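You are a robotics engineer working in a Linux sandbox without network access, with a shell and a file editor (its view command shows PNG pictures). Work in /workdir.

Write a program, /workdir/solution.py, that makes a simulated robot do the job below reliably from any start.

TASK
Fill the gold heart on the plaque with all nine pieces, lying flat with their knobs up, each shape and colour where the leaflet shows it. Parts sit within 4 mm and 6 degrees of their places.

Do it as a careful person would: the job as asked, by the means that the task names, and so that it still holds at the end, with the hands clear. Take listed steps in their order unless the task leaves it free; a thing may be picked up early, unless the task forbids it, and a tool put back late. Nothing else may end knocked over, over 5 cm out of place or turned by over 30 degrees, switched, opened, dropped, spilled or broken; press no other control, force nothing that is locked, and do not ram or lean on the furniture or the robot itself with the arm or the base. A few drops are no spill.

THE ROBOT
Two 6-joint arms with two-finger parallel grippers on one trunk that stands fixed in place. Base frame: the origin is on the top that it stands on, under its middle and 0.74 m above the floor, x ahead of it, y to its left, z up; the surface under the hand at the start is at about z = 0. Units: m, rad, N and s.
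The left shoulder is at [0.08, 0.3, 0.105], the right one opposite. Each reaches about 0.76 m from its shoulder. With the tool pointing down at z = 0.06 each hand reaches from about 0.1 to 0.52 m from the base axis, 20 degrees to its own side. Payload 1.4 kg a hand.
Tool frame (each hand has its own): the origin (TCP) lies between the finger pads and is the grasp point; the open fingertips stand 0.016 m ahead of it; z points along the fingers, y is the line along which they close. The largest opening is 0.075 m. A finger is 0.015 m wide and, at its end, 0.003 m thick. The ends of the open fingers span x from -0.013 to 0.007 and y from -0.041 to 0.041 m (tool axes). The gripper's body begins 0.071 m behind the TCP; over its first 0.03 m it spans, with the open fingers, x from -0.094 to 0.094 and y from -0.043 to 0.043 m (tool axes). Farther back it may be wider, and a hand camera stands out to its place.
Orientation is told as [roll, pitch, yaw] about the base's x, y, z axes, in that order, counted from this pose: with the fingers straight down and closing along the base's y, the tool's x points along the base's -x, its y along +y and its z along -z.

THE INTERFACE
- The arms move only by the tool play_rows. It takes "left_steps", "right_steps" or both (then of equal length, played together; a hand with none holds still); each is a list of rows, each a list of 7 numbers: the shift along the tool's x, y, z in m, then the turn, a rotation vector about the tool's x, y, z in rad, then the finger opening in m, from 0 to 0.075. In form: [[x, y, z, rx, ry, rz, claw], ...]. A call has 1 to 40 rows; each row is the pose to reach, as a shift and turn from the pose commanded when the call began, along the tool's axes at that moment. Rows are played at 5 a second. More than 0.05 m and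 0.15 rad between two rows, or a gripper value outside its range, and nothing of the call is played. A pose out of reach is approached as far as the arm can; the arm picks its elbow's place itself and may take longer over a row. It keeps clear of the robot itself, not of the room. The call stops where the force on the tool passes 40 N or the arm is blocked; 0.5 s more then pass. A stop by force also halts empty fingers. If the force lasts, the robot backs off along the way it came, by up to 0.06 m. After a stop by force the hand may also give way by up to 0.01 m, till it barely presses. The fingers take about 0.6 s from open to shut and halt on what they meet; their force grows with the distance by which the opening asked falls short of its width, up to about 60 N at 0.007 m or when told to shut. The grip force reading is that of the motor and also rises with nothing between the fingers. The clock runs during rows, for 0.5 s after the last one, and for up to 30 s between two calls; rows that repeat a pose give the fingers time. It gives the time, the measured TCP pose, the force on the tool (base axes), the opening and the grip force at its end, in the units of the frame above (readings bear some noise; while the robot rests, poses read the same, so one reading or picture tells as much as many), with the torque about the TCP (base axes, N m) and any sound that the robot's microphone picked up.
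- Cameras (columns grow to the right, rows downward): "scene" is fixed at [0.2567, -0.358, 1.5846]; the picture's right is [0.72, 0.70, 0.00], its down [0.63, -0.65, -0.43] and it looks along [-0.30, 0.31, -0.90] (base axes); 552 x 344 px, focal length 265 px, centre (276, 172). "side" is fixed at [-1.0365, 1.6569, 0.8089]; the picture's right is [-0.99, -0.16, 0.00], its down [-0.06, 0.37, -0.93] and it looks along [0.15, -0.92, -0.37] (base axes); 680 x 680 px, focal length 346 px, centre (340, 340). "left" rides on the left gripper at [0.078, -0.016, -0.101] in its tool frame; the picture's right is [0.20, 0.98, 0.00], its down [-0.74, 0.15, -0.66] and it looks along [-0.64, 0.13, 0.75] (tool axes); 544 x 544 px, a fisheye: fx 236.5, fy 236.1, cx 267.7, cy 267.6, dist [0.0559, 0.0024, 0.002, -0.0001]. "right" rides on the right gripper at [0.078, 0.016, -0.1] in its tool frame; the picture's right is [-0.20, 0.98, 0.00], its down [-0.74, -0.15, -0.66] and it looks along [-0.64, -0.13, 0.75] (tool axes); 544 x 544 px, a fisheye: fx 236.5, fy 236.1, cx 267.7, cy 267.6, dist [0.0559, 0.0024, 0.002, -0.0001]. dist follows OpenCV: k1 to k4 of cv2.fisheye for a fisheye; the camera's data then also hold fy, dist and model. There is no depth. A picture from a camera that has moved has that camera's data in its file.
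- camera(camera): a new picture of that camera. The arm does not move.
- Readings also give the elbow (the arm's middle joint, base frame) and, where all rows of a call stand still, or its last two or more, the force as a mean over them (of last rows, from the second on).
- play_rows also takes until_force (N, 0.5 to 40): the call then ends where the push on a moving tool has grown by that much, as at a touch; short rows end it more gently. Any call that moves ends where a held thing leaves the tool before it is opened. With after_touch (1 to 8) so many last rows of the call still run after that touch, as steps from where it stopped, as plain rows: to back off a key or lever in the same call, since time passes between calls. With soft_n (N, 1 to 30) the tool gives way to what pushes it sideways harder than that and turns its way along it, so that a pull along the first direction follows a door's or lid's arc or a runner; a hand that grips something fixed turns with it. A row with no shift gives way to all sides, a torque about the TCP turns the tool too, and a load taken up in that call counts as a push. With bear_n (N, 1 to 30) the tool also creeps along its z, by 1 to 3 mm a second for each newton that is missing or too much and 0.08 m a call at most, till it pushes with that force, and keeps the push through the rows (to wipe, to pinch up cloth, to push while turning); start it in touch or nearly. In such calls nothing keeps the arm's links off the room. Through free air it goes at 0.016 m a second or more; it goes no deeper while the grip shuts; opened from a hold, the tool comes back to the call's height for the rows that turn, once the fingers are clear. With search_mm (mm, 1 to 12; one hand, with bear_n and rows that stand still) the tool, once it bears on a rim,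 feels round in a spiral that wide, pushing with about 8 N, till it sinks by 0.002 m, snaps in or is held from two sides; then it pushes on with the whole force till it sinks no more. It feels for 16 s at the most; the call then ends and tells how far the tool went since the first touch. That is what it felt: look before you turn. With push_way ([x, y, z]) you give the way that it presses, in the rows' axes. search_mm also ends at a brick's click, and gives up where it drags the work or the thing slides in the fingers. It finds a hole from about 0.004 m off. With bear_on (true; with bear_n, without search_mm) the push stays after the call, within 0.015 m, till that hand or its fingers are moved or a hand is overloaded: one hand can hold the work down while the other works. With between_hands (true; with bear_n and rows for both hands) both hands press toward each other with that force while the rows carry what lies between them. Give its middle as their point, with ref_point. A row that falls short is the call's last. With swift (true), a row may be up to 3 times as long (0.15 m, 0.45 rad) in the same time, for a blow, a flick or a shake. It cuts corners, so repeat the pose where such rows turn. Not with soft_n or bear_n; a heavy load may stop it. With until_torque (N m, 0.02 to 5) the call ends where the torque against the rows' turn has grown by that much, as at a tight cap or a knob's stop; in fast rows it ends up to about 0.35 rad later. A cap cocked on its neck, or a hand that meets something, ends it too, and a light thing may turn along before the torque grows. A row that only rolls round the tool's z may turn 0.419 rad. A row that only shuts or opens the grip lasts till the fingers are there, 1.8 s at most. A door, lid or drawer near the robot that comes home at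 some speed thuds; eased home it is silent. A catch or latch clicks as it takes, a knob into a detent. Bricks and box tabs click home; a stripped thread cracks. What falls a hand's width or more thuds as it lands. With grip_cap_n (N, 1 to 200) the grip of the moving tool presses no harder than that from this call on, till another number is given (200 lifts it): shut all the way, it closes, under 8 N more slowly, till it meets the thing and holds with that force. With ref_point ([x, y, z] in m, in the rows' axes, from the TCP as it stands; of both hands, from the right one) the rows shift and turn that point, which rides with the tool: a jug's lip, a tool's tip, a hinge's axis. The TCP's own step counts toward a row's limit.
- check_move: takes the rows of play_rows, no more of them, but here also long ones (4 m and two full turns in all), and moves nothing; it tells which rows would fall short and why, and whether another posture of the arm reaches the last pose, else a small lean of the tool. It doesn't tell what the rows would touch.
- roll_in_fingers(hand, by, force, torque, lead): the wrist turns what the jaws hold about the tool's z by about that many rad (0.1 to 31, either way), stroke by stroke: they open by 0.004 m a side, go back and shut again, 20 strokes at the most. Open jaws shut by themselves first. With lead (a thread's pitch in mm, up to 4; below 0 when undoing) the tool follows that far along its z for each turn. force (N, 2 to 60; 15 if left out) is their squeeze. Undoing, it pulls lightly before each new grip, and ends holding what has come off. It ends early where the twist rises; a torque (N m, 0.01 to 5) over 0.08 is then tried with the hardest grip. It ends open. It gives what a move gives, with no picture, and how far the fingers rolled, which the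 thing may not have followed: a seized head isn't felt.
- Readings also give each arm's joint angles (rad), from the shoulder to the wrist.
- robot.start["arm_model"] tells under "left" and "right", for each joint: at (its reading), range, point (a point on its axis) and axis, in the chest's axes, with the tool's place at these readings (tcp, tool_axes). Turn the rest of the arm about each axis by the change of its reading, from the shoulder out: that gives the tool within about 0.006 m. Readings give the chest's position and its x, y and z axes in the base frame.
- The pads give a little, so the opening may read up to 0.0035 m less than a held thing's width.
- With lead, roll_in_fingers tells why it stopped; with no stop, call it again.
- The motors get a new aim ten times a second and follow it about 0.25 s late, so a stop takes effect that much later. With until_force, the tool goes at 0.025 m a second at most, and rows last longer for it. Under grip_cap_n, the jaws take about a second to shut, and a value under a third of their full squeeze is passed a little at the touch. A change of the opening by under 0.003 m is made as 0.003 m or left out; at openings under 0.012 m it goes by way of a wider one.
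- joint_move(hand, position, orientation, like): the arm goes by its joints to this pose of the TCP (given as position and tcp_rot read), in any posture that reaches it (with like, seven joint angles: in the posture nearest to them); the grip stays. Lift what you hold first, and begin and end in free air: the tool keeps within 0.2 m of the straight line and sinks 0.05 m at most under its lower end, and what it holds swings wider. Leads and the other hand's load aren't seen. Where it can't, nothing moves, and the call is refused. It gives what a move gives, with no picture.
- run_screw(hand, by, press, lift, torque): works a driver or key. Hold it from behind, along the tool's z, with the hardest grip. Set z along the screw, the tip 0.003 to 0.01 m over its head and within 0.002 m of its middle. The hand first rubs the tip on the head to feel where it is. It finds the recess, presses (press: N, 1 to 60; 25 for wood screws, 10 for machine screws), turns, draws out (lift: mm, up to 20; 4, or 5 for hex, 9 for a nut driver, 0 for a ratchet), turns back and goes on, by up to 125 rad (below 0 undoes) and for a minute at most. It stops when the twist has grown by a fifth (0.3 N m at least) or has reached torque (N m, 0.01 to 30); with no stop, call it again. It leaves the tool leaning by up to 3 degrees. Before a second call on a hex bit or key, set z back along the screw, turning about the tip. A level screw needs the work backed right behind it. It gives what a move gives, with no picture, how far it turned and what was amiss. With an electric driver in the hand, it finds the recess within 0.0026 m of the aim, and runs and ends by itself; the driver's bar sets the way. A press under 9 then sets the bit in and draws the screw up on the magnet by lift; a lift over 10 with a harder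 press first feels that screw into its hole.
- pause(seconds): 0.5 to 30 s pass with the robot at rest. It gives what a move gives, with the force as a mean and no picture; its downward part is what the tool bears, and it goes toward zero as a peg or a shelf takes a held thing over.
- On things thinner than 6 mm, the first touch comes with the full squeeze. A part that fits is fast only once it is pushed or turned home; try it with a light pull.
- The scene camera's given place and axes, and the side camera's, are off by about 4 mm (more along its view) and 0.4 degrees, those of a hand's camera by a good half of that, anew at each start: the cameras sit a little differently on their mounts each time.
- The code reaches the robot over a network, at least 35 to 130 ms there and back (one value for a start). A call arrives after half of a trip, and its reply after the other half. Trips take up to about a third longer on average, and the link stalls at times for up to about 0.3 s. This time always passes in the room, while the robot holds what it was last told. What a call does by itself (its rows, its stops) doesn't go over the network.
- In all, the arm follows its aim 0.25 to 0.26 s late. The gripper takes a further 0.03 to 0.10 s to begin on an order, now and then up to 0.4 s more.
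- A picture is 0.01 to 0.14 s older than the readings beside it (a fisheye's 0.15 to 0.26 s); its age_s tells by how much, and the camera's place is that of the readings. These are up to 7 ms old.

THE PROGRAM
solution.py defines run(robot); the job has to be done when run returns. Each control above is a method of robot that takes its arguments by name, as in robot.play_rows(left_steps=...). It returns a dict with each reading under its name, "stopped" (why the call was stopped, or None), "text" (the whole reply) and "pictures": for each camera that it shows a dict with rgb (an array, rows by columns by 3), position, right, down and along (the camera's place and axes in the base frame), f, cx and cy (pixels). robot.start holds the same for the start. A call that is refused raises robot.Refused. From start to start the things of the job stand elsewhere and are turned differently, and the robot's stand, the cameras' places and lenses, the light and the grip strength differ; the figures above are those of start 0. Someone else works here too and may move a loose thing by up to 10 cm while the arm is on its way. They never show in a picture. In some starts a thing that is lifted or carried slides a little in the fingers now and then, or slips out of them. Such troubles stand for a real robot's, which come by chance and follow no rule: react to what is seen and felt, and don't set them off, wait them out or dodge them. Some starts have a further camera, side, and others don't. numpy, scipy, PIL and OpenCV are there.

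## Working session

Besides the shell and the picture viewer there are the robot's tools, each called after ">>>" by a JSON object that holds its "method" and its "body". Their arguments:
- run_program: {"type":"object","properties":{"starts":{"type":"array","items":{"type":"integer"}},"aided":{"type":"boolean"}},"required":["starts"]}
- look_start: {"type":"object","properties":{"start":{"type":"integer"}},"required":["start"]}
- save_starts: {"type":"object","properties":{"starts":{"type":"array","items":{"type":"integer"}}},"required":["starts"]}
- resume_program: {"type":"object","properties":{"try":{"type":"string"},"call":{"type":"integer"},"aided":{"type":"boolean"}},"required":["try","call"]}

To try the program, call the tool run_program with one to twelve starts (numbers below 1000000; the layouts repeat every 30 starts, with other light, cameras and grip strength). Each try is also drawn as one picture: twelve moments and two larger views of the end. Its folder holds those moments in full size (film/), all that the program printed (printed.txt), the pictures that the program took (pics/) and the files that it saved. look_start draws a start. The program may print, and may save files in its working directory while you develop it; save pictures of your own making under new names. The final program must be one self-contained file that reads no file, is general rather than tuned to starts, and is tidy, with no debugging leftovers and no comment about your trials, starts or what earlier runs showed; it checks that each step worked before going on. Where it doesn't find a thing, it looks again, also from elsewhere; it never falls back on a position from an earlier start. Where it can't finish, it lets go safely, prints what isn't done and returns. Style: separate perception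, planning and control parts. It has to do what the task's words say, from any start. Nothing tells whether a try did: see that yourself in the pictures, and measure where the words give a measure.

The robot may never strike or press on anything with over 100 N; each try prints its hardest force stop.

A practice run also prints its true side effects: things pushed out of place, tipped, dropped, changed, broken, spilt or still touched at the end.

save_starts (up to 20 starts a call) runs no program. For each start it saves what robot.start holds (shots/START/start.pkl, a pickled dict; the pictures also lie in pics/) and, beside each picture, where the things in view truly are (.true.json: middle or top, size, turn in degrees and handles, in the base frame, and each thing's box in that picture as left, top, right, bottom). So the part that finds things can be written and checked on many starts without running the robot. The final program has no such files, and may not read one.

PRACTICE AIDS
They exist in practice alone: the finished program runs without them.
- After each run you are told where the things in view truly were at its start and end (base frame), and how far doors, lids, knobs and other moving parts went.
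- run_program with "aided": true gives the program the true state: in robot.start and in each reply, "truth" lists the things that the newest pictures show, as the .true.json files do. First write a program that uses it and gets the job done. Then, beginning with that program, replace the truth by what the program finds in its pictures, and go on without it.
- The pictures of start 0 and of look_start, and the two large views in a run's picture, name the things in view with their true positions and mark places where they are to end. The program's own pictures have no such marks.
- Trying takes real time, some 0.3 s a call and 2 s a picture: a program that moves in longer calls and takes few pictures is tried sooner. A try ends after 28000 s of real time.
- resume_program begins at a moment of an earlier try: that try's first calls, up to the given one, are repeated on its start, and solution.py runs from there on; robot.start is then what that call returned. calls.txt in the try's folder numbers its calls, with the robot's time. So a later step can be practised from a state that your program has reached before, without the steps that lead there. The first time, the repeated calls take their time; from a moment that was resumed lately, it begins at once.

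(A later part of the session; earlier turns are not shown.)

```bash
cd /workdir; python3 -c "
import json,pickle
for s in range(30):
    t=json.load(open(f'shots/{s}/pics/000_scene.true.json'))['things']
    st=pickle.load(open(f'shots/{s}/start.pkl','rb'))
    print('---',s,list(st['pictures']),st['left_position'],st['right_position'],st['chest position'],st['pictures']['scene']['position'],st['pictures']['scene']['f'],st['pictures']['scene']['rgb'].shape, st['pictures']['left']['f'],st['pictures']['left']['rgb'].shape)
    if s<6:
      for x in t: print('   ',x['name'],x['centre'],x['size'],x['yaw'],x['tilt'])
    else:
      print('; '.join(f\"{x['name'].replace(' piece','')} {x['centre'][0]:.2f},{x['centre'][1]:.2f},{x['yaw']:.0f}\" for x in t if 'piece' in x['name'] or 'plaque' in x['name'] or 'leaflet' in x['name']))
"
```

```text
--- 0 ['scene', 'right', 'left', 'side'] [0.3967, 0.2946, 0.1141] [0.3977, -0.295, 0.1221] [-0.0001, 0.0001, 0.1051] [ 0.2567 -0.358   1.5846] 264.8 (344, 552, 3) 236.5 (544, 544, 3)
    heart plaque [0.417, 0.102, 0.019] [0.21, 0.21, 0.02] 81.0 0
    teal square piece [0.232, 0.359, 0.021] [0.067, 0.067, 0.024] 157.0 0
    orange long piece [0.49, -0.208, 0.021] [0.067, 0.101, 0.024] -137.0 0
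    purple slanted piece [0.475, 0.405, 0.021] [0.033, 0.1, 0.024] 16.0 0
    yellow triangle piece [0.263, 0.239, 0.021] [0.033, 0.066, 0.024] 1.0 0
    red quarter piece [0.425, -0.081, 0.021] [0.067, 0.047, 0.024] 138.0 0
    pink quarter piece [0.22, 0.019, 0.021] [0.047, 0.067, 0.024] 7.0 0
    blue quarter piece [0.442, 0.276, 0.021] [0.047, 0.067, 0.024] -144.0 0
    green wedge piece [0.366, 0.305, 0.021] [0.033, 0.047, 0.024] 15.0 0
    pink wedge piece [0.502, -0.072, 0.021] [0.033, 0.047, 0.024] 90.0 0
    heart mosaic project board [0.379, 0.094, 0.005] [0.76, 0.34, 0.009] -91.0 0
    cardboard base [0.429, 0.594, 0.005] [0.106, 0.238, 0.01] 97.0 0
    heart mosaic leaflet [0.669, 0.094, 0.133] [0.42, 0.193, 0.265] -90.0 0
    desk caddy project board [0.372, 0.094, -0.28] [0.76, 0.34, 0.025] -90.0 0
--- 1 ['scene', 'right', 'left', 'side'] [0.3975, 0.2941, 0.1144] [0.3977, -0.295, 0.1219] [0.0001, -0.0001, 0.1051] [ 0.6233 -0.0373  1.3104] 226.4 (344, 552, 3) 236.5 (544, 544, 3)
    heart plaque [0.341, 0.092, 0.019] [0.21, 0.21, 0.02] -90.0 0
    teal square piece [0.218, 0.32, 0.021] [0.067, 0.067, 0.024] -48.0 0
    orange long piece [0.36, -0.246, 0.021] [0.067, 0.101, 0.024] -35.0 0
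    purple slanted piece [0.494, 0.418, 0.021] [0.033, 0.1, 0.024] -147.0 0
    yellow triangle piece [0.282, -0.124, 0.021] [0.033, 0.066, 0.024] 29.0 0
    red quarter piece [0.517, 0.022, 0.021] [0.067, 0.047, 0.024] 62.0 0
    pink quarter piece [0.312, 0.275, 0.021] [0.047, 0.067, 0.024] -160.0 0
    blue quarter piece [0.507, 0.119, 0.021] [0.047, 0.067, 0.024] -52.0 0
    green wedge piece [0.532, 0.204, 0.021] [0.033, 0.047, 0.024] -11.0 0
    pink wedge piece [0.387, -0.103, 0.021] [0.033, 0.047, 0.024] 15.0 0
    heart mosaic project board [0.386, 0.092, 0.005] [0.76, 0.34, 0.009] -90.0 0
    cardboard base [0.32, 0.581, 0.005] [0.106, 0.238, 0.01] 91.0 0
    heart mosaic leaflet [0.671, 0.116, 0.133] [0.42, 0.193, 0.265] -90.0 0
    keepsake album project board [0.372, 0.094, -0.136] [0.76, 0.34, 0.019] -90.0 0
    green paper tube [0.372, -0.206, -0.244] [0.042, 0.042, 0.08] -90.0 0
    purple paper tube [0.372, -0.096, -0.244] [0.042, 0.042, 0.08] -90.0 0
--- 2 ['scene', 'right', 'left', 'side'] [0.3981, 0.2943, 0.1075] [0.3978, -0.2946, 0.1225] [0.0001, -0.0001, 0.1051] [-0.3334  1.6471  1.5377] 350.7 (344, 552, 3) 236.5 (544, 544, 3)
    heart plaque [0.412, 0.145, 0.019] [0.21, 0.21, 0.02] -90.0 0
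    teal square piece [0.203, 0.458, 0.02] [0.067, 0.067, 0.024] -64.0 18
    orange long piece [0.351, -0.196, 0.021] [0.067, 0.101, 0.024] 94.0 0
    purple slanted piece [0.37, 0.498, 0.021] [0.033, 0.1, 0.024] 123.0 0
    yellow triangle piece [0.234, -0.067, 0.021] [0.033, 0.066, 0.024] 40.0 0
    red quarter piece [0.384, -0.038, 0.021] [0.067, 0.047, 0.024] 9.0 0
    pink quarter piece [0.228, 0.355, 0.021] [0.047, 0.067, 0.024] -46.0 0
    blue quarter piece [0.497, 0.324, 0.021] [0.047, 0.067, 0.024] -89.0 0
    green wedge piece [0.387, 0.312, 0.021] [0.033, 0.047, 0.024] -8.0 0
    pink wedge piece [0.534, -0.031, 0.021] [0.033, 0.047, 0.024] 164.0 0
    heart mosaic project board [0.381, 0.156, 0.005] [0.76, 0.34, 0.009] -89.0 0
    keepsake album project board [0.372, 0.144, -0.136] [0.76, 0.34, 0.019] -90.0 0
    heart mosaic leaflet [0.669, 0.144, 0.133] [0.42, 0.193, 0.265] -90.0 0
    cardboard base [0.444, 0.644, 0.005] [0.106, 0.238, 0.01] 74.0 0
    green paper tube [0.372, -0.156, -0.244] [0.042, 0.042, 0.08] -90.0 0
    caddy shell [0.412, 0.144, -0.261] [0.198, 0.101, 0.046] -90.0 0
--- 3 ['scene', 'right', 'left', 'side'] [0.3972, 0.2946, 0.1149] [0.3974, -0.2947, 0.1221] [-0.0001, 0.0001, 0.1049] [-1.6357  1.4114  1.4905] 405.3 (344, 552, 3) 236.5 (544, 544, 3)
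    heart plaque [0.289, 0.094, 0.019] [0.21, 0.21, 0.02] -90.0 0
    teal square piece [0.175, 0.446, 0.021] [0.067, 0.067, 0.024] 145.0 0
    orange long piece [0.423, -0.192, 0.021] [0.067, 0.101, 0.024] 89.0 0
    purple slanted piece [0.32, 0.441, 0.021] [0.033, 0.1, 0.024] -63.0 0
    yellow triangle piece [0.211, -0.067, 0.021] [0.033, 0.066, 0.024] -27.0 0
    red quarter piece [0.289, -0.087, 0.021] [0.067, 0.047, 0.024] -102.0 0
    pink quarter piece [0.213, 0.291, 0.021] [0.047, 0.067, 0.024] 118.0 0
    blue quarter piece [0.469, 0.128, 0.021] [0.047, 0.067, 0.024] 174.0 0
    green wedge piece [0.348, 0.243, 0.021] [0.033, 0.047, 0.024] 59.0 0
    pink wedge piece [0.47, -0.061, 0.021] [0.033, 0.047, 0.024] -156.0 0
    heart mosaic project board [0.334, 0.094, 0.005] [0.76, 0.34, 0.009] -90.0 0
    heart mosaic leaflet [0.619, 0.094, 0.133] [0.42, 0.193, 0.265] -90.0 0
    cardboard base [0.196, 0.594, 0.005] [0.106, 0.238, 0.01] 107.0 0
    desk caddy project board [0.322, 0.094, -0.28] [0.76, 0.34, 0.025] -90.0 0
--- 4 ['scene', 'right', 'left', 'side'] [0.3972, 0.2937, 0.1146] [0.3976, -0.2948, 0.122] [0.0001, -0.0001, 0.1049] [ 0.5825 -0.3419  1.2619] 249.7 (344, 552, 3) 236.5 (544, 544, 3)
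    heart plaque [0.289, 0.044, 0.019] [0.21, 0.21, 0.02] -90.0 0
    teal square piece [0.193, 0.347, 0.021] [0.067, 0.067, 0.024] -35.0 0
    orange long piece [0.311, -0.303, 0.021] [0.067, 0.101, 0.024] -140.0 0
    purple slanted piece [0.418, 0.363, 0.021] [0.033, 0.1, 0.024] -146.0 0
    yellow triangle piece [0.238, -0.166, 0.021] [0.033, 0.066, 0.024] -104.0 0
    red quarter piece [0.454, -0.155, 0.021] [0.067, 0.047, 0.024] -136.0 0
    pink quarter piece [0.162, 0.228, 0.021] [0.047, 0.067, 0.024] -14.0 27
    blue quarter piece [0.454, 0.127, 0.021] [0.047, 0.067, 0.024] -137.0 0
    green wedge piece [0.429, 0.262, 0.021] [0.033, 0.047, 0.024] 79.0 0
    pink wedge piece [0.463, 0.022, 0.021] [0.033, 0.047, 0.024] -61.0 0
    heart mosaic project board [0.334, 0.044, 0.005] [0.76, 0.34, 0.009] -90.0 0
    heart mosaic leaflet [0.623, 0.105, 0.133] [0.42, 0.193, 0.265] -91.0 0
    cardboard base [0.206, 0.533, 0.005] [0.106, 0.238, 0.01] 99.0 0
--- 5 ['scene', 'right', 'left', 'side'] [0.3975, 0.2953, 0.1097] [0.3983, -0.2947, 0.1218] [0.0001, 0.0, 0.105] [-1.9904  1.8113  1.4344] 472.6 (344, 552, 3) 236.5 (544, 544, 3)
    heart plaque [0.287, 0.058, 0.019] [0.21, 0.21, 0.02] -89.0 0
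    teal square piece [0.232, 0.378, 0.021] [0.067, 0.067, 0.024] 81.0 0
    orange long piece [0.291, -0.246, 0.021] [0.067, 0.101, 0.024] 115.0 0
    purple slanted piece [0.377, 0.437, 0.022] [0.033, 0.1, 0.024] 11.0 1
    yellow triangle piece [0.237, -0.095, 0.021] [0.033, 0.066, 0.024] 125.0 0
    red quarter piece [0.372, -0.11, 0.021] [0.067, 0.047, 0.024] -106.0 0
    pink quarter piece [0.227, 0.231, 0.021] [0.047, 0.067, 0.024] 5.0 0
    blue quarter piece [0.458, 0.148, 0.021] [0.047, 0.067, 0.024] 135.0 0
    green wedge piece [0.437, 0.261, 0.021] [0.033, 0.047, 0.024] 164.0 0
    pink wedge piece [0.455, -0.038, 0.021] [0.033, 0.047, 0.024] 161.0 0
    heart mosaic project board [0.332, 0.059, 0.005] [0.76, 0.34, 0.009] -89.0 0
    cardboard base [0.285, 0.534, 0.005] [0.106, 0.238, 0.01] 91.0 0
    heart mosaic leaflet [0.628, 0.04, 0.133] [0.42, 0.193, 0.265] -90.0 0
--- 6 ['scene', 'right', 'left', 'side'] [0.3968, 0.2945, 0.1165] [0.3978, -0.2949, 0.1235] [0.0002, 0.0001, 0.1048] [0.6098 0.2782 1.3093] 237.1 (344, 552, 3) 236.5 (544, 544, 3)
heart plaque 0.34,-0.01,-90; teal square 0.23,0.31,154; orange long 0.44,-0.29,172; purple slanted 0.48,0.27,105; yellow triangle 0.27,-0.24,142; red quarter 0.50,-0.14,-100; pink quarter 0.22,0.19,90; blue quarter 0.49,0.10,-1; green wedge 0.42,0.19,65; pink wedge 0.53,-0.01,-71; heart mosaic leaflet 0.68,0.06,-90
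--- 7 ['scene', 'right', 'left', 'side'] [0.3973, 0.2944, 0.1149] [0.3978, -0.2948, 0.1226] [-0.0001, -0.0, 0.1049] [0.5035 0.2216 1.3768] 231.2 (344, 552, 3) 236.5 (544, 544, 3)
heart plaque 0.29,0.04,-90; teal square 0.24,0.37,-121; orange long 0.33,-0.28,155; purple slanted 0.36,0.43,170; yellow triangle 0.24,-0.15,-20; red quarter 0.45,-0.01,-156; pink quarter 0.16,0.20,-71; blue quarter 0.46,0.26,-51; green wedge 0.35,0.24,175; pink wedge 0.35,-0.12,5; heart mosaic leaflet 0.62,0.04,-90
--- 8 ['scene', 'right', 'left', 'side'] [0.3982, 0.2946, 0.1147] [0.3974, -0.2949, 0.1225] [-0.0001, 0.0002, 0.1049] [0.4584 0.5801 1.3864] 257.2 (344, 552, 3) 236.5 (544, 544, 3)
heart plaque 0.34,0.09,-90; teal square 0.33,0.49,-53; orange long 0.35,-0.28,-118; purple slanted 0.45,0.44,-76; yellow triangle 0.32,-0.07,-10; red quarter 0.52,0.03,-3; pink quarter 0.28,0.30,-7; blue quarter 0.46,0.31,81; green wedge 0.50,0.11,-24; pink wedge 0.44,-0.09,76; heart mosaic leaflet 0.67,0.08,-90
--- 9 ['scene', 'right', 'left', 'side'] [0.3978, 0.2938, 0.1087] [0.3979, -0.2954, 0.1216] [0.0, 0.0, 0.105] [-1.114   0.8789  1.5924] 311.9 (344, 552, 3) 236.5 (544, 544, 3)
heart plaque 0.34,-0.01,-90; teal square 0.27,0.39,-29; orange long 0.42,-0.37,-122; purple slanted 0.41,0.33,-5; yellow triangle 0.22,-0.20,76; red quarter 0.51,-0.06,126; pink quarter 0.28,0.19,-83; blue quarter 0.53,0.13,-175; green wedge 0.43,0.20,-81; pink wedge 0.39,-0.21,-141; heart mosaic leaflet 0.67,-0.02,-91
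--- 10 ['scene', 'right', 'left', 'side'] [0.3975, 0.2945, 0.1151] [0.3981, -0.2949, 0.1221] [-0.0001, 0.0001, 0.1051] [-0.5443  1.7726  1.4064] 363.6 (344, 552, 3) 236.5 (544, 544, 3)
heart plaque 0.29,0.09,-90; teal square 0.25,0.48,-144; orange long 0.30,-0.21,-148; purple slanted 0.38,0.47,93; yellow triangle 0.16,-0.09,-68; red quarter 0.47,0.14,-98; pink quarter 0.23,0.32,73; blue quarter 0.45,0.31,-62; green wedge 0.35,0.31,15; pink wedge 0.44,0.01,122; heart mosaic leaflet 0.62,0.09,-91
--- 11 ['scene', 'right', 'left', 'side'] [0.3973, 0.294, 0.117] [0.3979, -0.2947, 0.1218] [-0.0001, 0.0002, 0.1048] [0.412  0.4047 1.4487] 254.2 (344, 552, 3) 236.5 (544, 544, 3)
heart plaque 0.29,0.04,-90; teal square 0.24,0.41,160; orange long 0.46,-0.18,167; purple slanted 0.41,0.34,-17; yellow triangle 0.21,-0.19,-103; red quarter 0.34,-0.17,-85; pink quarter 0.19,0.22,-158; blue quarter 0.45,-0.02,25; green wedge 0.32,0.22,41; pink wedge 0.48,0.10,15; heart mosaic leaflet 0.62,0.05,-92
--- 12 ['scene', 'right', 'left', 'side'] [0.3972, 0.2942, 0.114] [0.3981, -0.2955, 0.1219] [-0.0001, -0.0, 0.105] [0.1696 0.8793 1.4226] 284.7 (344, 552, 3) 236.5 (544, 544, 3)
heart plaque 0.34,0.04,-90; teal square 0.25,0.38,96; orange long 0.44,-0.28,-149; purple slanted 0.47,0.35,-75; yellow triangle 0.26,-0.19,-166; red quarter 0.39,-0.14,-60; pink quarter 0.23,0.21,-19; blue quarter 0.43,0.22,154; green wedge 0.51,-0.01,-143; pink wedge 0.53,-0.17,122; heart mosaic leaflet 0.67,0.02,-90
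--- 13 ['scene', 'right', 'left', 'side'] [0.3978, 0.2943, 0.1149] [0.3979, -0.2961, 0.1221] [0.0002, -0.0001, 0.1049] [-1.887   1.0954  1.3625] 415.8 (344, 552, 3) 236.5 (544, 544, 3)
heart plaque 0.34,-0.06,-90; teal square 0.21,0.18,91; orange long 0.37,-0.42,-3; purple slanted 0.50,0.21,-83; yellow triangle 0.22,-0.23,-49; red quarter 0.39,-0.24,-60; pink quarter 0.29,0.17,164; blue quarter 0.42,0.14,74; green wedge 0.49,0.03,90; pink wedge 0.49,-0.04,-51; heart mosaic leaflet 0.68,-0.08,-90
--- 14 ['scene', 'right', 'left', 'side'] [0.3972, 0.2942, 0.1142] [0.398, -0.2947, 0.122] [0.0, 0.0002, 0.1049] [0.3782 0.1072 1.5947] 219.6 (344, 552, 3) 236.5 (544, 544, 3)
heart plaque 0.34,-0.01,-90; teal square 0.29,0.38,67; orange long 0.51,-0.29,-101; purple slanted 0.47,0.31,-80; yellow triangle 0.25,-0.17,-30; red quarter 0.42,-0.17,-120; pink quarter 0.25,0.16,-106; blue quarter 0.50,0.09,-154; green wedge 0.51,0.18,69; pink wedge 0.50,-0.14,35; heart mosaic leaflet 0.67,-0.01,-90
--- 15 ['scene', 'right', 'left', 'side'] [0.398, 0.2949, 0.1161] [0.3977, -0.2945, 0.1217] [0.0002, -0.0, 0.105] [-0.8719  1.126   1.5357] 310.5 (344, 552, 3) 236.5 (544, 544, 3)
heart plaque 0.34,0.09,-89; teal square 0.27,0.39,-156; orange long 0.42,-0.22,-18; purple slanted 0.43,0.42,-172; yellow triangle 0.27,-0.15,123; red quarter 0.52,-0.01,96; pink quarter 0.27,0.26,97; blue quarter 0.48,0.28,-39; green wedge 0.37,0.30,49; pink wedge 0.42,-0.12,-6; heart mosaic leaflet 0.67,0.09,-90
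--- 16 ['scene', 'right', 'left', 'side'] [0.3976, 0.2944, 0.1145] [0.3982, -0.2946, 0.122] [-0.0, 0.0, 0.1051] [0.4607 0.2213 1.4167] 232.5 (344, 552, 3) 236.5 (544, 544, 3)
heart plaque 0.29,0.04,-91; teal square 0.22,0.28,-123; orange long 0.41,-0.30,68; purple slanted 0.40,0.35,108; yellow triangle 0.15,-0.14,-59; red quarter 0.35,-0.15,-16; pink quarter 0.23,0.18,82; blue quarter 0.45,0.14,22; green wedge 0.34,0.24,34; pink wedge 0.48,-0.09,-56; heart mosaic leaflet 0.62,0.02,-89
--- 17 ['scene', 'right', 'left', 'side'] [0.3973, 0.2934, 0.1148] [0.3981, -0.2949, 0.122] [0.0001, -0.0001, 0.1049] [-1.8743  1.343   1.238 ] 418.0 (344, 552, 3) 236.5 (544, 544, 3)
heart plaque 0.43,-0.01,178; teal square 0.20,0.28,-177; orange long 0.48,-0.27,-13; purple slanted 0.44,0.35,-66; yellow triangle 0.22,-0.21,107; red quarter 0.36,-0.19,66; pink quarter 0.22,0.17,109; blue quarter 0.47,0.18,-39; green wedge 0.37,0.14,120; pink wedge 0.50,-0.17,-137; heart mosaic leaflet 0.67,-0.01,-90
--- 18 ['scene', 'right', 'left', 'side'] [0.3982, 0.2942, 0.114] [0.3983, -0.2942, 0.1216] [0.0, 0.0, 0.1051] [0.5655 0.0738 1.329 ] 224.9 (344, 552, 3) 236.5 (544, 544, 3)
heart plaque 0.29,-0.01,-90; teal square 0.17,0.26,-7; orange long 0.30,-0.29,105; purple slanted 0.38,0.34,-25; yellow triangle 0.21,-0.18,-160; red quarter 0.45,-0.12,177; pink quarter 0.18,0.17,-38; blue quarter 0.33,0.19,-115; green wedge 0.44,0.02,-24; pink wedge 0.35,-0.21,-6; heart mosaic leaflet 0.62,-0.01,-89
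--- 19 ['scene', 'right', 'left', 'side'] [0.3979, 0.2947, 0.1148] [0.3986, -0.2952, 0.1216] [0.0001, 0.0001, 0.1049] [0.3836 0.1808 1.5363] 218.4 (344, 552, 3) 236.5 (544, 544, 3)
heart plaque 0.34,0.04,-90; teal square 0.32,0.27,-166; orange long 0.45,-0.23,-97; purple slanted 0.43,0.40,48; yellow triangle 0.24,-0.21,-26; red quarter 0.40,-0.12,113; pink quarter 0.21,0.21,113; blue quarter 0.46,0.23,-119; green wedge 0.53,0.10,-69; pink wedge 0.51,-0.09,-30; heart mosaic leaflet 0.67,0.04,-90
--- 20 ['scene', 'right', 'left', 'side'] [0.3973, 0.2938, 0.1149] [0.3981, -0.2958, 0.1219] [0.0, -0.0, 0.1051] [-1.6805  1.2201  1.5836] 400.7 (344, 552, 3) 236.5 (544, 544, 3)
heart plaque 0.34,0.09,-90; teal square 0.25,0.43,-13; orange long 0.38,-0.26,101; purple slanted 0.36,0.38,-28; yellow triangle 0.28,-0.09,-146; red quarter 0.50,0.07,113; pink quarter 0.21,0.31,87; blue quarter 0.51,0.20,-45; green wedge 0.39,0.25,133; pink wedge 0.49,-0.12,-174; heart mosaic leaflet 0.67,0.09,-90
--- 21 ['scene', 'right', 'left', 'side'] [0.3975, 0.2946, 0.1077] [0.3972, -0.2953, 0.1215] [0.0001, -0.0001, 0.1049] [-0.0897  0.0121  0.6319] 221.6 (344, 552, 3) 236.5 (544, 544, 3)
heart plaque 0.34,0.04,-90; teal square 0.22,0.28,-16; orange long 0.34,-0.28,156; purple slanted 0.42,0.43,162; yellow triangle 0.25,-0.17,107; red quarter 0.53,-0.04,90; pink quarter 0.30,0.42,86; blue quarter 0.50,0.20,-96; green wedge 0.42,0.26,129; pink wedge 0.34,-0.17,-120; heart mosaic leaflet 0.67,0.04,-89
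--- 22 ['scene', 'right', 'left', 'side'] [0.3973, 0.295, 0.1141] [0.3979, -0.2947, 0.1218] [-0.0001, 0.0001, 0.1051] [-0.2718  1.1257  1.3343] 276.5 (344, 552, 3) 236.5 (544, 544, 3)
heart plaque 0.29,-0.06,-90; teal square 0.30,0.26,-70; orange long 0.44,-0.39,-179; purple slanted 0.42,0.25,-143; yellow triangle 0.22,-0.36,42; red quarter 0.44,-0.04,84; pink quarter 0.18,0.11,125; blue quarter 0.45,0.07,76; green wedge 0.35,0.16,111; pink wedge 0.43,-0.21,40; heart mosaic leaflet 0.62,-0.04,-90
--- 23 ['scene', 'right', 'left', 'side'] [0.3978, 0.2941, 0.1147] [0.3983, -0.2949, 0.122] [0.0, 0.0001, 0.105] [0.4095 0.5241 1.4332] 279.4 (344, 552, 3) 236.5 (544, 544, 3)
heart plaque 0.34,-0.01,-90; teal square 0.27,0.35,178; orange long 0.47,-0.26,-90; purple slanted 0.40,0.37,-60; yellow triangle 0.28,-0.28,-54; red quarter 0.36,-0.18,1; pink quarter 0.26,0.26,-91; blue quarter 0.50,-0.06,-1; green wedge 0.49,0.15,62; pink wedge 0.50,0.08,79
--- 24 ['scene', 'right', 'left', 'side'] [0.3969, 0.2945, 0.1142] [0.3982, -0.2945, 0.1217] [0.0002, -0.0, 0.1049] [0.4512 0.1624 1.4881] 210.0 (344, 552, 3) 236.5 (544, 544, 3)
heart plaque 0.34,0.09,-90; teal square 0.27,0.44,-80; orange long 0.35,-0.20,153; purple slanted 0.46,0.47,-117; yellow triangle 0.25,-0.18,33; red quarter 0.51,0.03,62; pink quarter 0.25,0.28,-13; blue quarter 0.51,0.30,0; green wedge 0.38,0.25,161; pink wedge 0.36,-0.09,158; heart mosaic leaflet 0.68,0.07,-91
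--- 25 ['scene', 'right', 'left', 'side'] [0.3972, 0.2943, 0.1147] [0.3979, -0.2946, 0.1224] [0.0001, -0.0001, 0.1049] [-1.3266  1.3084  1.1929] 302.9 (344, 552, 3) 236.5 (544, 544, 3)
heart plaque 0.34,0.09,-90; teal square 0.31,0.44,98; orange long 0.38,-0.26,-20; purple slanted 0.47,0.39,-17; red quarter 0.39,-0.09,-60; pink quarter 0.27,0.29,133; blue quarter 0.51,0.23,68; green wedge 0.40,0.28,-90; pink wedge 0.51,0.08,115; heart mosaic leaflet 0.67,0.11,-90
--- 26 ['scene', 'right', 'left', 'side'] [0.3977, 0.2943, 0.1143] [0.3974, -0.2948, 0.1218] [-0.0001, -0.0, 0.1049] [0.214  1.499  1.4287] 373.3 (344, 552, 3) 236.5 (544, 544, 3)
heart plaque 0.37,0.16,-6; teal square 0.21,0.51,-173; orange long 0.35,-0.22,-59; purple slanted 0.41,0.53,0; yellow triangle 0.18,0.11,-29; red quarter 0.34,-0.04,-60; pink quarter 0.19,0.33,152; blue quarter 0.46,0.35,125; green wedge 0.38,0.31,-179; pink wedge 0.44,-0.04,-155; heart mosaic leaflet 0.62,0.12,-90
--- 27 ['scene', 'right', 'left', 'side'] [0.398, 0.294, 0.1144] [0.3983, -0.2951, 0.1217] [0.0, -0.0002, 0.105] [-1.641   1.0004  1.2788] 305.7 (344, 552, 3) 236.5 (544, 544, 3)
heart plaque 0.34,0.09,-90; teal square 0.30,0.46,-53; orange long 0.35,-0.28,-6; purple slanted 0.42,0.47,-65; yellow triangle 0.27,-0.13,118; red quarter 0.38,-0.13,-93; pink quarter 0.26,0.30,-118; blue quarter 0.50,0.27,41; green wedge 0.53,0.06,148; pink wedge 0.49,-0.06,41; heart mosaic leaflet 0.67,0.16,-90
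--- 28 ['scene', 'right', 'left', 'side'] [0.3979, 0.2941, 0.1142] [0.3985, -0.2955, 0.1218] [0.0002, -0.0, 0.1049] [-0.7503  1.3524  1.3557] 306.8 (344, 552, 3) 236.5 (544, 544, 3)
heart plaque 0.29,0.04,-90; teal square 0.26,0.34,-70; orange long 0.48,-0.26,-128; purple slanted 0.43,0.34,136; yellow triangle 0.17,-0.14,-132; red quarter 0.46,-0.05,-133; pink quarter 0.22,0.23,19; blue quarter 0.45,0.17,-113; green wedge 0.44,0.24,-18; pink wedge 0.48,0.06,-16; heart mosaic leaflet 0.62,0.04,-90
--- 29 ['scene', 'right', 'left', 'side'] [0.3978, 0.2941, 0.1143] [0.3978, -0.2953, 0.1218] [-0.0, 0.0001, 0.1049] [0.5909 0.3886 1.2586] 257.7 (344, 552, 3) 236.5 (544, 544, 3)
heart plaque 0.29,0.04,-90; teal square 0.24,0.43,-39; orange long 0.44,-0.27,179; purple slanted 0.39,0.38,-105; yellow triangle 0.25,-0.10,108; red quarter 0.46,0.08,-145; blue quarter 0.47,0.17,107; green wedge 0.39,0.19,50; pink wedge 0.46,-0.03,-171; heart mosaic leaflet 0.62,0.04,-90
```

```bash
cd /workdir; mkdir -p v; cat > mont.py <<'E'
import cv2,sys,numpy as np
def mont(ims,cols,out,scale=1):
    ims=[cv2.imread(i) if isinstance(i,str) else i for i in ims]
    if scale!=1: ims=[cv2.resize(i,None,fx=scale,fy=scale,interpolation=cv2.INTER_CUBIC if scale>1 else cv2.INTER_AREA) for i in ims]
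    h=max(i.shape[0] for i in ims);w=max(i.shape[1] for i in ims)
    rows=(len(ims)+cols-1)//cols
    M=np.zeros((rows*h,cols*w,3),np.uint8)
    for k,i in enumerate(ims): M[k//cols*h:k//cols*h+i.shape[0],k%cols*w:k%cols*w+i.shape[1]]=i
    cv2.imwrite(out,M)
if __name__=='__main__':
    mont(sys.argv[4:],int(sys.argv[2]),sys.argv[1],float(sys.argv[3]))
E
python3 mont.py v/a.png 3 1 shots/{1,2,3,4,5,6}/pics/000_left.png; python3 mont.py v/b.png 3 1 shots/{1,2,3,4,5,6,7,8,21}/pics/000_scene.png
```

```text
(no output)
```

View /workdir/v/a.png

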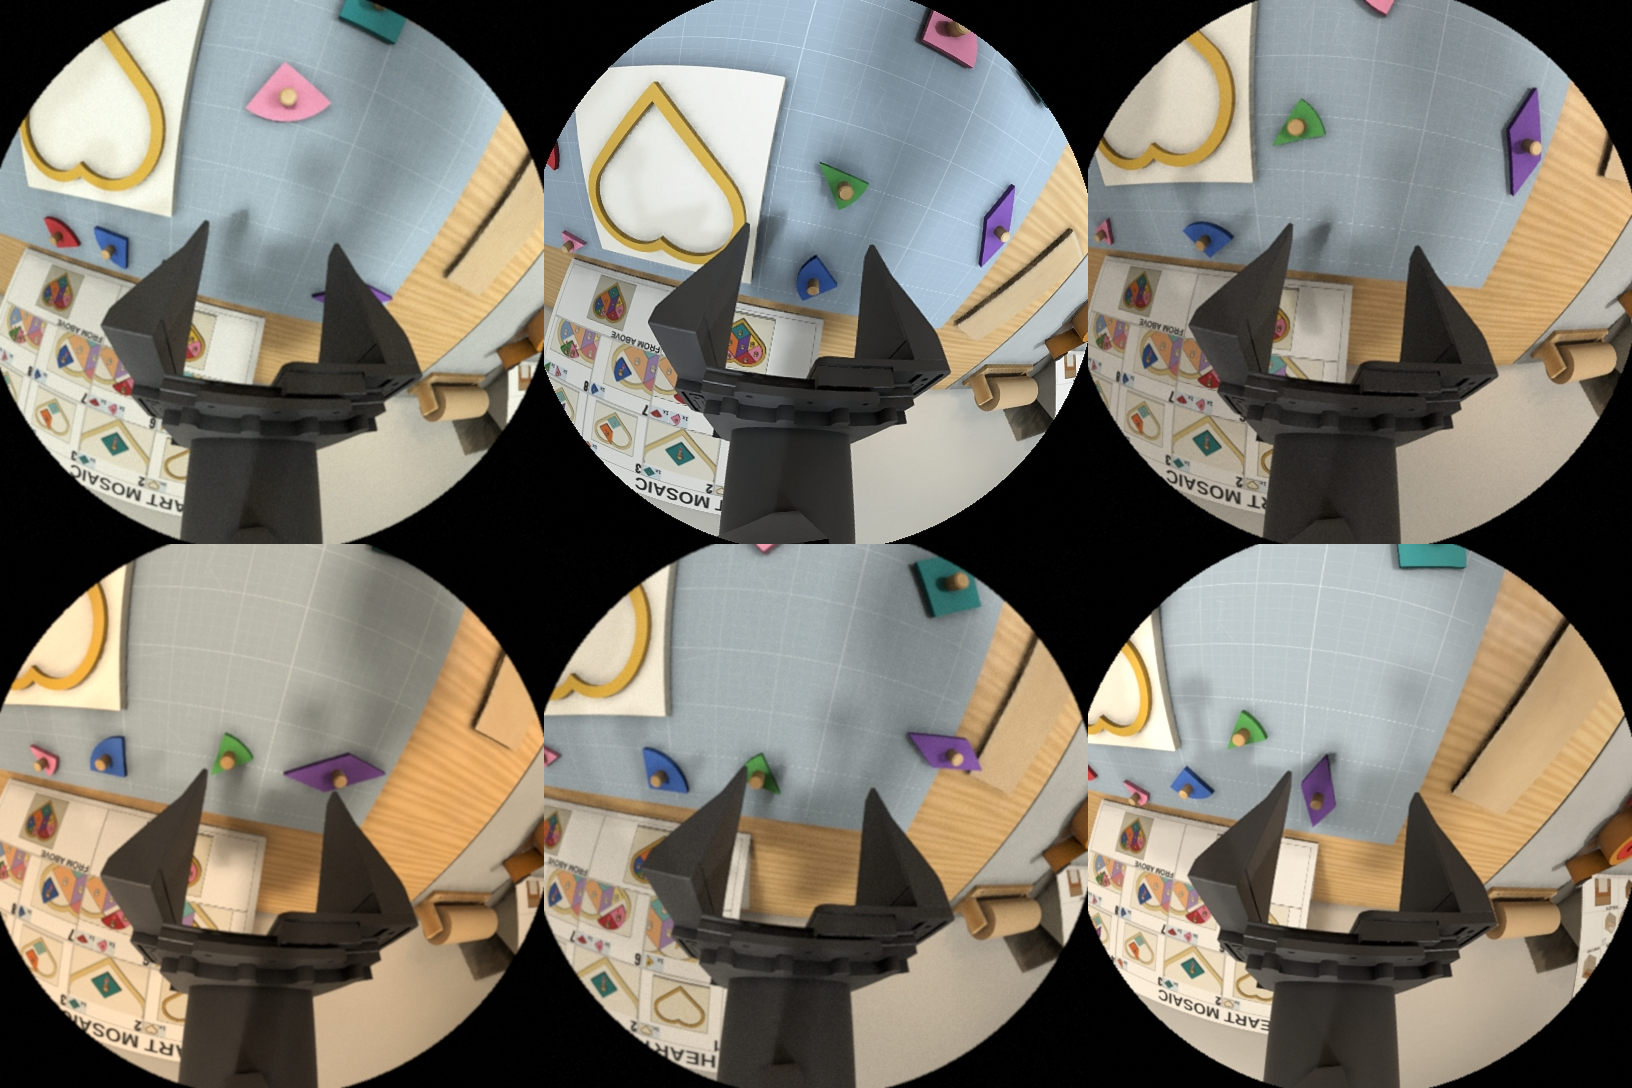

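View /workdir/v/b.png

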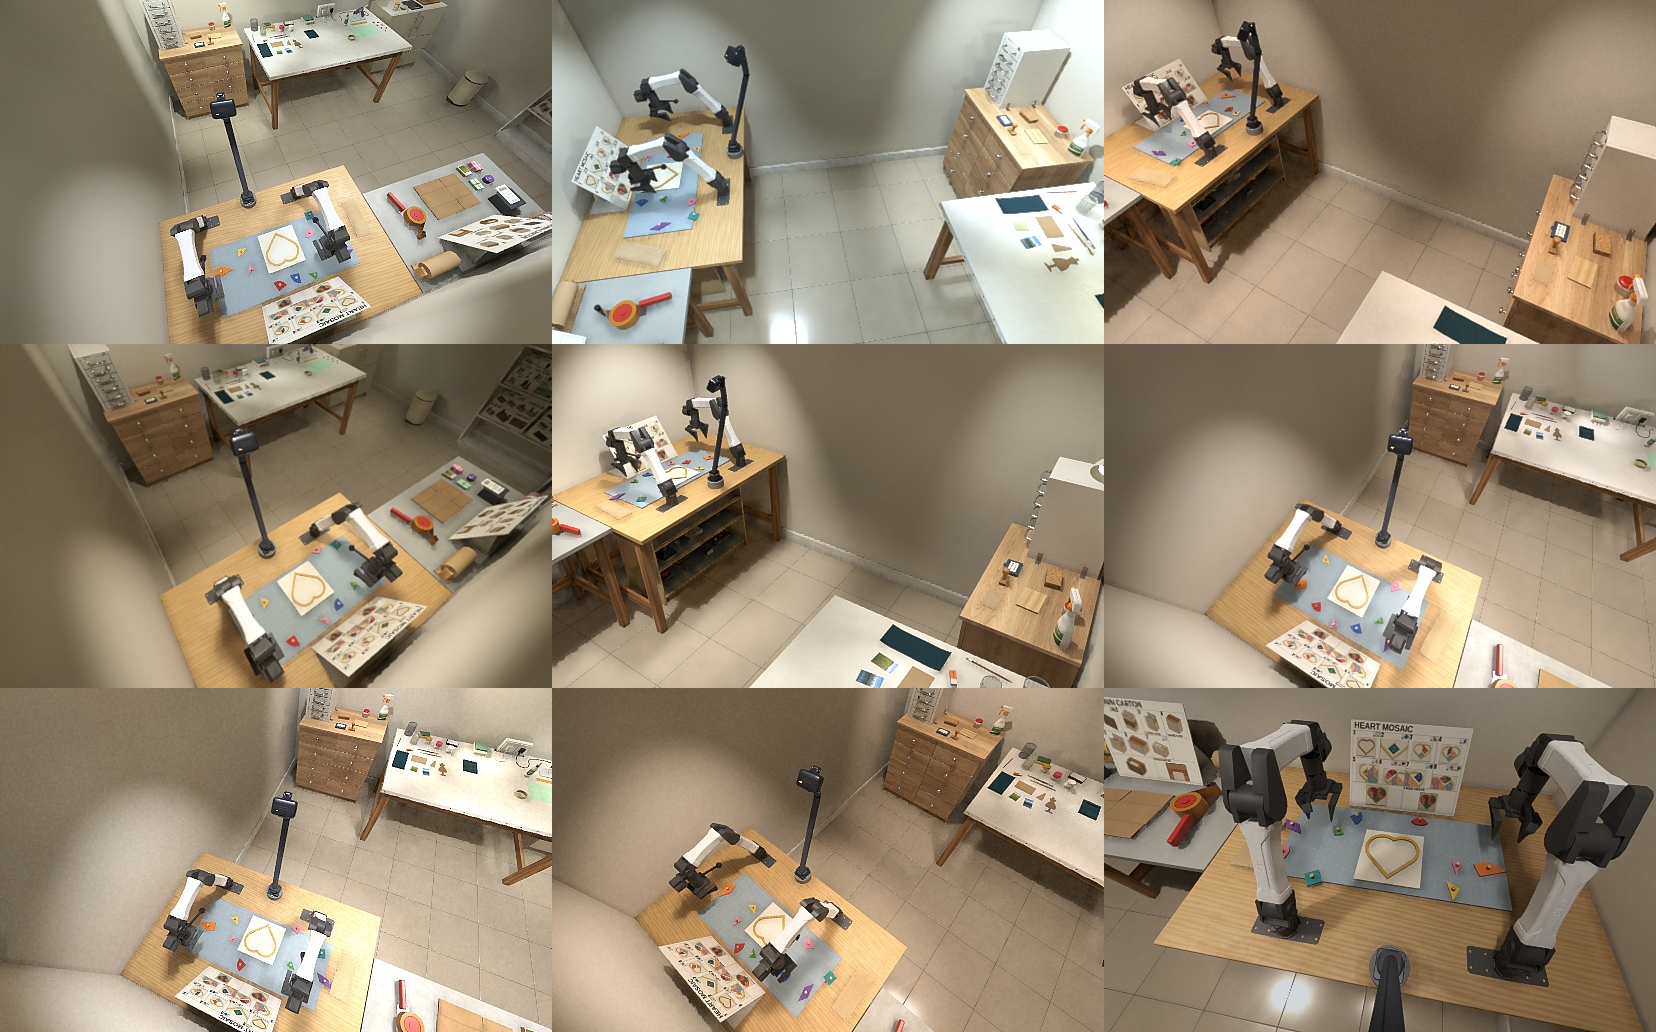

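>>> {"method": "look_start", "body": {"start": 21}}

```text
time_s: 0.0
left_position: [0.3975, 0.2946, 0.1077]
left_tcp_rot: [-0.01, 0.012, 0.005]
left_contact_force: [-0.1, 0.2, -0.2]
left_ft_torque: [0.01, -0.01, 0.02]
left_gripper_width: 0.075
left_grip_force: 0.0
left_joint angles: [0.009, 0.438, 0.0, 1.36, 1.356, 1.56, 0.014]
left_elbow: [0.1921, 0.2991, 0.3441]
right_position: [0.3972, -0.2953, 0.1215]
right_tcp_rot: [0.009, 0.022, -0.007]
right_contact_force: [-0.5, 0.3, -0.2]
right_ft_torque: [0.0, -0.02, 0.0]
right_gripper_width: 0.075
right_grip_force: 0.0
right_joint angles: [0.007, 0.452, 0.0, 1.286, 1.426, 1.562, 0.014]
right_elbow: [0.195, -0.299, 0.3429]
chest position: [0.0001, -0.0001, 0.1049]
chest axes: [[1.0, 0.0, 0.0], [0.0, 1.0, 0.0], [0.0, 0.0, 1.0]]
head pan, tilt: [0.171, 0.983]
pictures: runs/003_start21/pics/000_scene.png, runs/003_start21/pics/000_right.png, runs/003_start21/pics/000_left.png, runs/003_start21/pics/000_side.png
```

```bash
cd /workdir; python3 -c "
import json,pickle,collections
S=collections.defaultdict(set)
for s in range(30):
  seen={}
  for c in ['scene','left','right','side']:
    for x in json.load(open(f'shots/{s}/pics/000_{c}.true.json'))['things']:
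        seen[x['name']]=x
  for x in seen.values():
        S[x['name']].add(tuple(x['size']))
        if x['tilt']: print(s,x)
  b=seen['heart mosaic project board']; l=seen.get('heart mosaic leaflet')
  print(s,len([n for n in seen if 'piece' in n]),b['centre'],b['yaw'],l and l['centre'], seen['heart plaque']['centre'], seen['heart plaque']['yaw'],set(k for x in seen.values() for k in x)-{'name','centre','size','yaw','tilt','foot_top_z','box'})
for k,v in S.items(): print(k,v)
"
```

```text
0 9 [0.379, 0.094, 0.005] -91.0 [0.669, 0.094, 0.133] [0.417, 0.102, 0.019] 81.0 set()
1 9 [0.386, 0.092, 0.005] -90.0 [0.671, 0.116, 0.133] [0.341, 0.092, 0.019] -90.0 set()
2 {'name': 'teal square piece', 'centre': [0.203, 0.458, 0.02], 'size': [0.067, 0.067, 0.024], 'yaw': -64.0, 'tilt': 18, 'foot_top_z': [-0.005, 0.045], 'box': [102, 366, 117, 374]}
2 9 [0.381, 0.156, 0.005] -89.0 [0.669, 0.144, 0.133] [0.412, 0.145, 0.019] -90.0 set()
3 9 [0.334, 0.094, 0.005] -90.0 [0.619, 0.094, 0.133] [0.289, 0.094, 0.019] -90.0 set()
4 {'name': 'pink quarter piece', 'centre': [0.162, 0.228, 0.021], 'size': [0.047, 0.067, 0.024], 'yaw': -14.0, 'tilt': 27, 'foot_top_z': [-0.003, 0.046], 'box': [185, 365, 196, 373]}
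4 9 [0.334, 0.044, 0.005] -90.0 [0.623, 0.105, 0.133] [0.289, 0.044, 0.019] -90.0 set()
5 {'name': 'purple slanted piece', 'centre': [0.377, 0.437, 0.022], 'size': [0.033, 0.1, 0.024], 'yaw': 11.0, 'tilt': 1, 'foot_top_z': [0.009, 0.034], 'box': [115, 406, 129, 427]}
5 9 [0.332, 0.059, 0.005] -89.0 [0.628, 0.04, 0.133] [0.287, 0.058, 0.019] -89.0 set()
6 9 [0.384, -0.006, 0.005] -90.0 [0.675, 0.061, 0.133] [0.339, -0.006, 0.019] -90.0 set()
7 {'name': 'purple slanted piece', 'centre': [0.358, 0.427, 0.022], 'size': [0.033, 0.1, 0.024], 'yaw': 170.0, 'tilt': 1, 'foot_top_z': [0.009, 0.034], 'box': [63, 359, 89, 367]}
7 {'name': 'pink quarter piece', 'centre': [0.16, 0.201, 0.02], 'size': [0.047, 0.067, 0.024], 'yaw': -71.0, 'tilt': 15, 'foot_top_z': [-0.001, 0.042]}
7 9 [0.334, 0.044, 0.005] -90.0 [0.619, 0.044, 0.133] [0.289, 0.044, 0.019] -90.0 set()
8 {'name': 'teal square piece', 'centre': [0.326, 0.487, 0.018], 'size': [0.067, 0.067, 0.024], 'yaw': -53.0, 'tilt': 14, 'foot_top_z': [-0.005, 0.041], 'box': [76, 364, 91, 372]}
8 9 [0.384, 0.094, 0.005] -90.0 [0.671, 0.081, 0.133] [0.339, 0.094, 0.019] -90.0 set()
9 {'name': 'teal square piece', 'centre': [0.265, 0.386, 0.018], 'size': [0.067, 0.067, 0.024], 'yaw': -29.0, 'tilt': 14, 'foot_top_z': [-0.004, 0.041], 'box': [476, 403, 492, 420]}
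9 9 [0.384, -0.006, 0.005] -90.0 [0.673, -0.019, 0.133] [0.339, -0.006, 0.019] -90.0 set()
10 {'name': 'teal square piece', 'centre': [0.247, 0.479, 0.02], 'size': [0.067, 0.067, 0.024], 'yaw': -144.0, 'tilt': 20, 'foot_top_z': [-0.007, 0.047], 'box': [110, 391, 127, 401]}
10 {'name': 'yellow triangle piece', 'centre': [0.157, -0.09, 0.019], 'size': [0.033, 0.066, 0.024], 'yaw': -68.0, 'tilt': 22, 'foot_top_z': [-0.005, 0.044], 'box': [176, 342, 189, 348]}
10 9 [0.334, 0.094, 0.005] -90.0 [0.624, 0.094, 0.133] [0.289, 0.094, 0.019] -90.0 set()
11 9 [0.334, 0.044, 0.005] -90.0 [0.624, 0.049, 0.133] [0.289, 0.044, 0.019] -90.0 set()
12 9 [0.384, 0.044, 0.005] -90.0 [0.671, 0.024, 0.133] [0.339, 0.044, 0.019] -90.0 set()
13 {'name': 'teal square piece', 'centre': [0.21, 0.18, 0.02], 'size': [0.067, 0.067, 0.024], 'yaw': 91.0, 'tilt': 16, 'foot_top_z': [0.0, 0.041], 'box': [414, 463, 433, 482]}
13 9 [0.384, -0.056, 0.005] -90.0 [0.676, -0.08, 0.133] [0.339, -0.056, 0.019] -90.0 set()
14 {'name': 'teal square piece', 'centre': [0.291, 0.38, 0.02], 'size': [0.067, 0.067, 0.024], 'yaw': 67.0, 'tilt': 16, 'foot_top_z': [-0.004, 0.043], 'box': [110, 385, 123, 396]}
14 9 [0.384, -0.006, 0.005] -90.0 [0.669, -0.006, 0.133] [0.339, -0.006, 0.019] -90.0 set()
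15 9 [0.382, 0.086, 0.005] -89.0 [0.669, 0.094, 0.133] [0.337, 0.085, 0.019] -89.0 set()
16 {'name': 'yellow triangle piece', 'centre': [0.149, -0.145, 0.018], 'size': [0.033, 0.066, 0.024], 'yaw': -59.0, 'tilt': 24, 'foot_top_z': [-0.008, 0.044], 'box': [189, 335, 201, 341]}
16 9 [0.332, 0.035, 0.005] -91.0 [0.624, 0.02, 0.133] [0.287, 0.036, 0.019] -91.0 set()
17 9 [0.375, -0.011, 0.005] -89.0 [0.669, -0.006, 0.133] [0.435, -0.011, 0.019] 178.0 set()
18 9 [0.334, -0.006, 0.005] -90.0 [0.624, -0.012, 0.133] [0.289, -0.006, 0.019] -90.0 set()
19 9 [0.384, 0.044, 0.005] -90.0 [0.669, 0.044, 0.133] [0.339, 0.044, 0.019] -90.0 set()
20 {'name': 'pink quarter piece', 'centre': [0.209, 0.31, 0.02], 'size': [0.047, 0.067, 0.024], 'yaw': 87.0, 'tilt': 15, 'foot_top_z': [0.0, 0.041], 'box': [127, 370, 139, 377]}
20 9 [0.384, 0.094, 0.005] -90.0 [0.669, 0.094, 0.133] [0.339, 0.094, 0.019] -90.0 set()
21 {'name': 'purple slanted piece', 'centre': [0.418, 0.426, 0.022], 'size': [0.033, 0.1, 0.024], 'yaw': 162.0, 'tilt': 1, 'foot_top_z': [0.009, 0.034], 'box': [112, 402, 129, 418]}
21 9 [0.384, 0.044, 0.005] -90.0 [0.674, 0.041, 0.133] [0.339, 0.044, 0.019] -90.0 set()
22 9 [0.334, -0.056, 0.005] -90.0 [0.619, -0.039, 0.133] [0.289, -0.056, 0.019] -90.0 set()
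23 9 [0.384, -0.006, 0.005] -90.0 None [0.339, -0.006, 0.019] -90.0 set()
24 9 [0.384, 0.094, 0.005] -90.0 [0.676, 0.072, 0.133] [0.339, 0.094, 0.019] -90.0 set()
25 8 [0.384, 0.094, 0.005] -90.0 [0.673, 0.106, 0.133] [0.339, 0.094, 0.019] -90.0 set()
26 {'name': 'purple slanted piece', 'centre': [0.405, 0.529, 0.02], 'size': [0.033, 0.1, 0.024], 'yaw': 0.0, 'tilt': 10, 'foot_top_z': [0.0, 0.041], 'box': [64, 375, 86, 387]}
26 9 [0.334, 0.144, 0.005] -90.0 [0.618, 0.122, 0.133] [0.366, 0.156, 0.019] -6.0 set()
27 {'name': 'orange long piece', 'centre': [0.355, -0.285, 0.022], 'size': [0.067, 0.101, 0.024], 'yaw': -6.0, 'tilt': 11, 'foot_top_z': [-0.001, 0.044]}
27 9 [0.384, 0.094, 0.005] -90.0 [0.672, 0.162, 0.133] [0.339, 0.094, 0.019] -90.0 set()
28 9 [0.334, 0.044, 0.005] -90.0 [0.619, 0.044, 0.133] [0.289, 0.044, 0.019] -90.0 set()
29 {'name': 'teal square piece', 'centre': [0.243, 0.43, 0.02], 'size': [0.067, 0.067, 0.024], 'yaw': -39.0, 'tilt': 20, 'foot_top_z': [-0.008, 0.047], 'box': [81, 367, 96, 376]}
29 8 [0.334, 0.044, 0.005] -90.0 [0.619, 0.044, 0.133] [0.289, 0.044, 0.019] -90.0 set()
heart plaque {(0.21, 0.21, 0.02)}
teal square piece {(0.067, 0.067, 0.024)}
orange long piece {(0.067, 0.101, 0.024)}
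purple slanted piece {(0.033, 0.1, 0.024)}
yellow triangle piece {(0.033, 0.066, 0.024)}
red quarter piece {(0.067, 0.047, 0.024)}
pink quarter piece {(0.047, 0.067, 0.024)}
blue quarter piece {(0.047, 0.067, 0.024)}
green wedge piece {(0.033, 0.047, 0.024)}
pink wedge piece {(0.033, 0.047, 0.024)}
heart mosaic project board {(0.76, 0.34, 0.009)}
cardboard base {(0.106, 0.238, 0.01)}
heart mosaic leaflet {(0.42, 0.193, 0.265)}
desk caddy project board {(0.76, 0.34, 0.025)}
keepsake album project board {(0.76, 0.34, 0.019)}
green paper tube {(0.042, 0.042, 0.08)}
purple paper tube {(0.042, 0.042, 0.08)}
caddy shell {(0.198, 0.101, 0.046)}
short divider {(0.092, 0.003, 0.041)}
```

```bash
cd /workdir; python3 mont.py v/a.png 1 3 runs/003_start21/pics/000_scene.png
```

```text
(no output)
```

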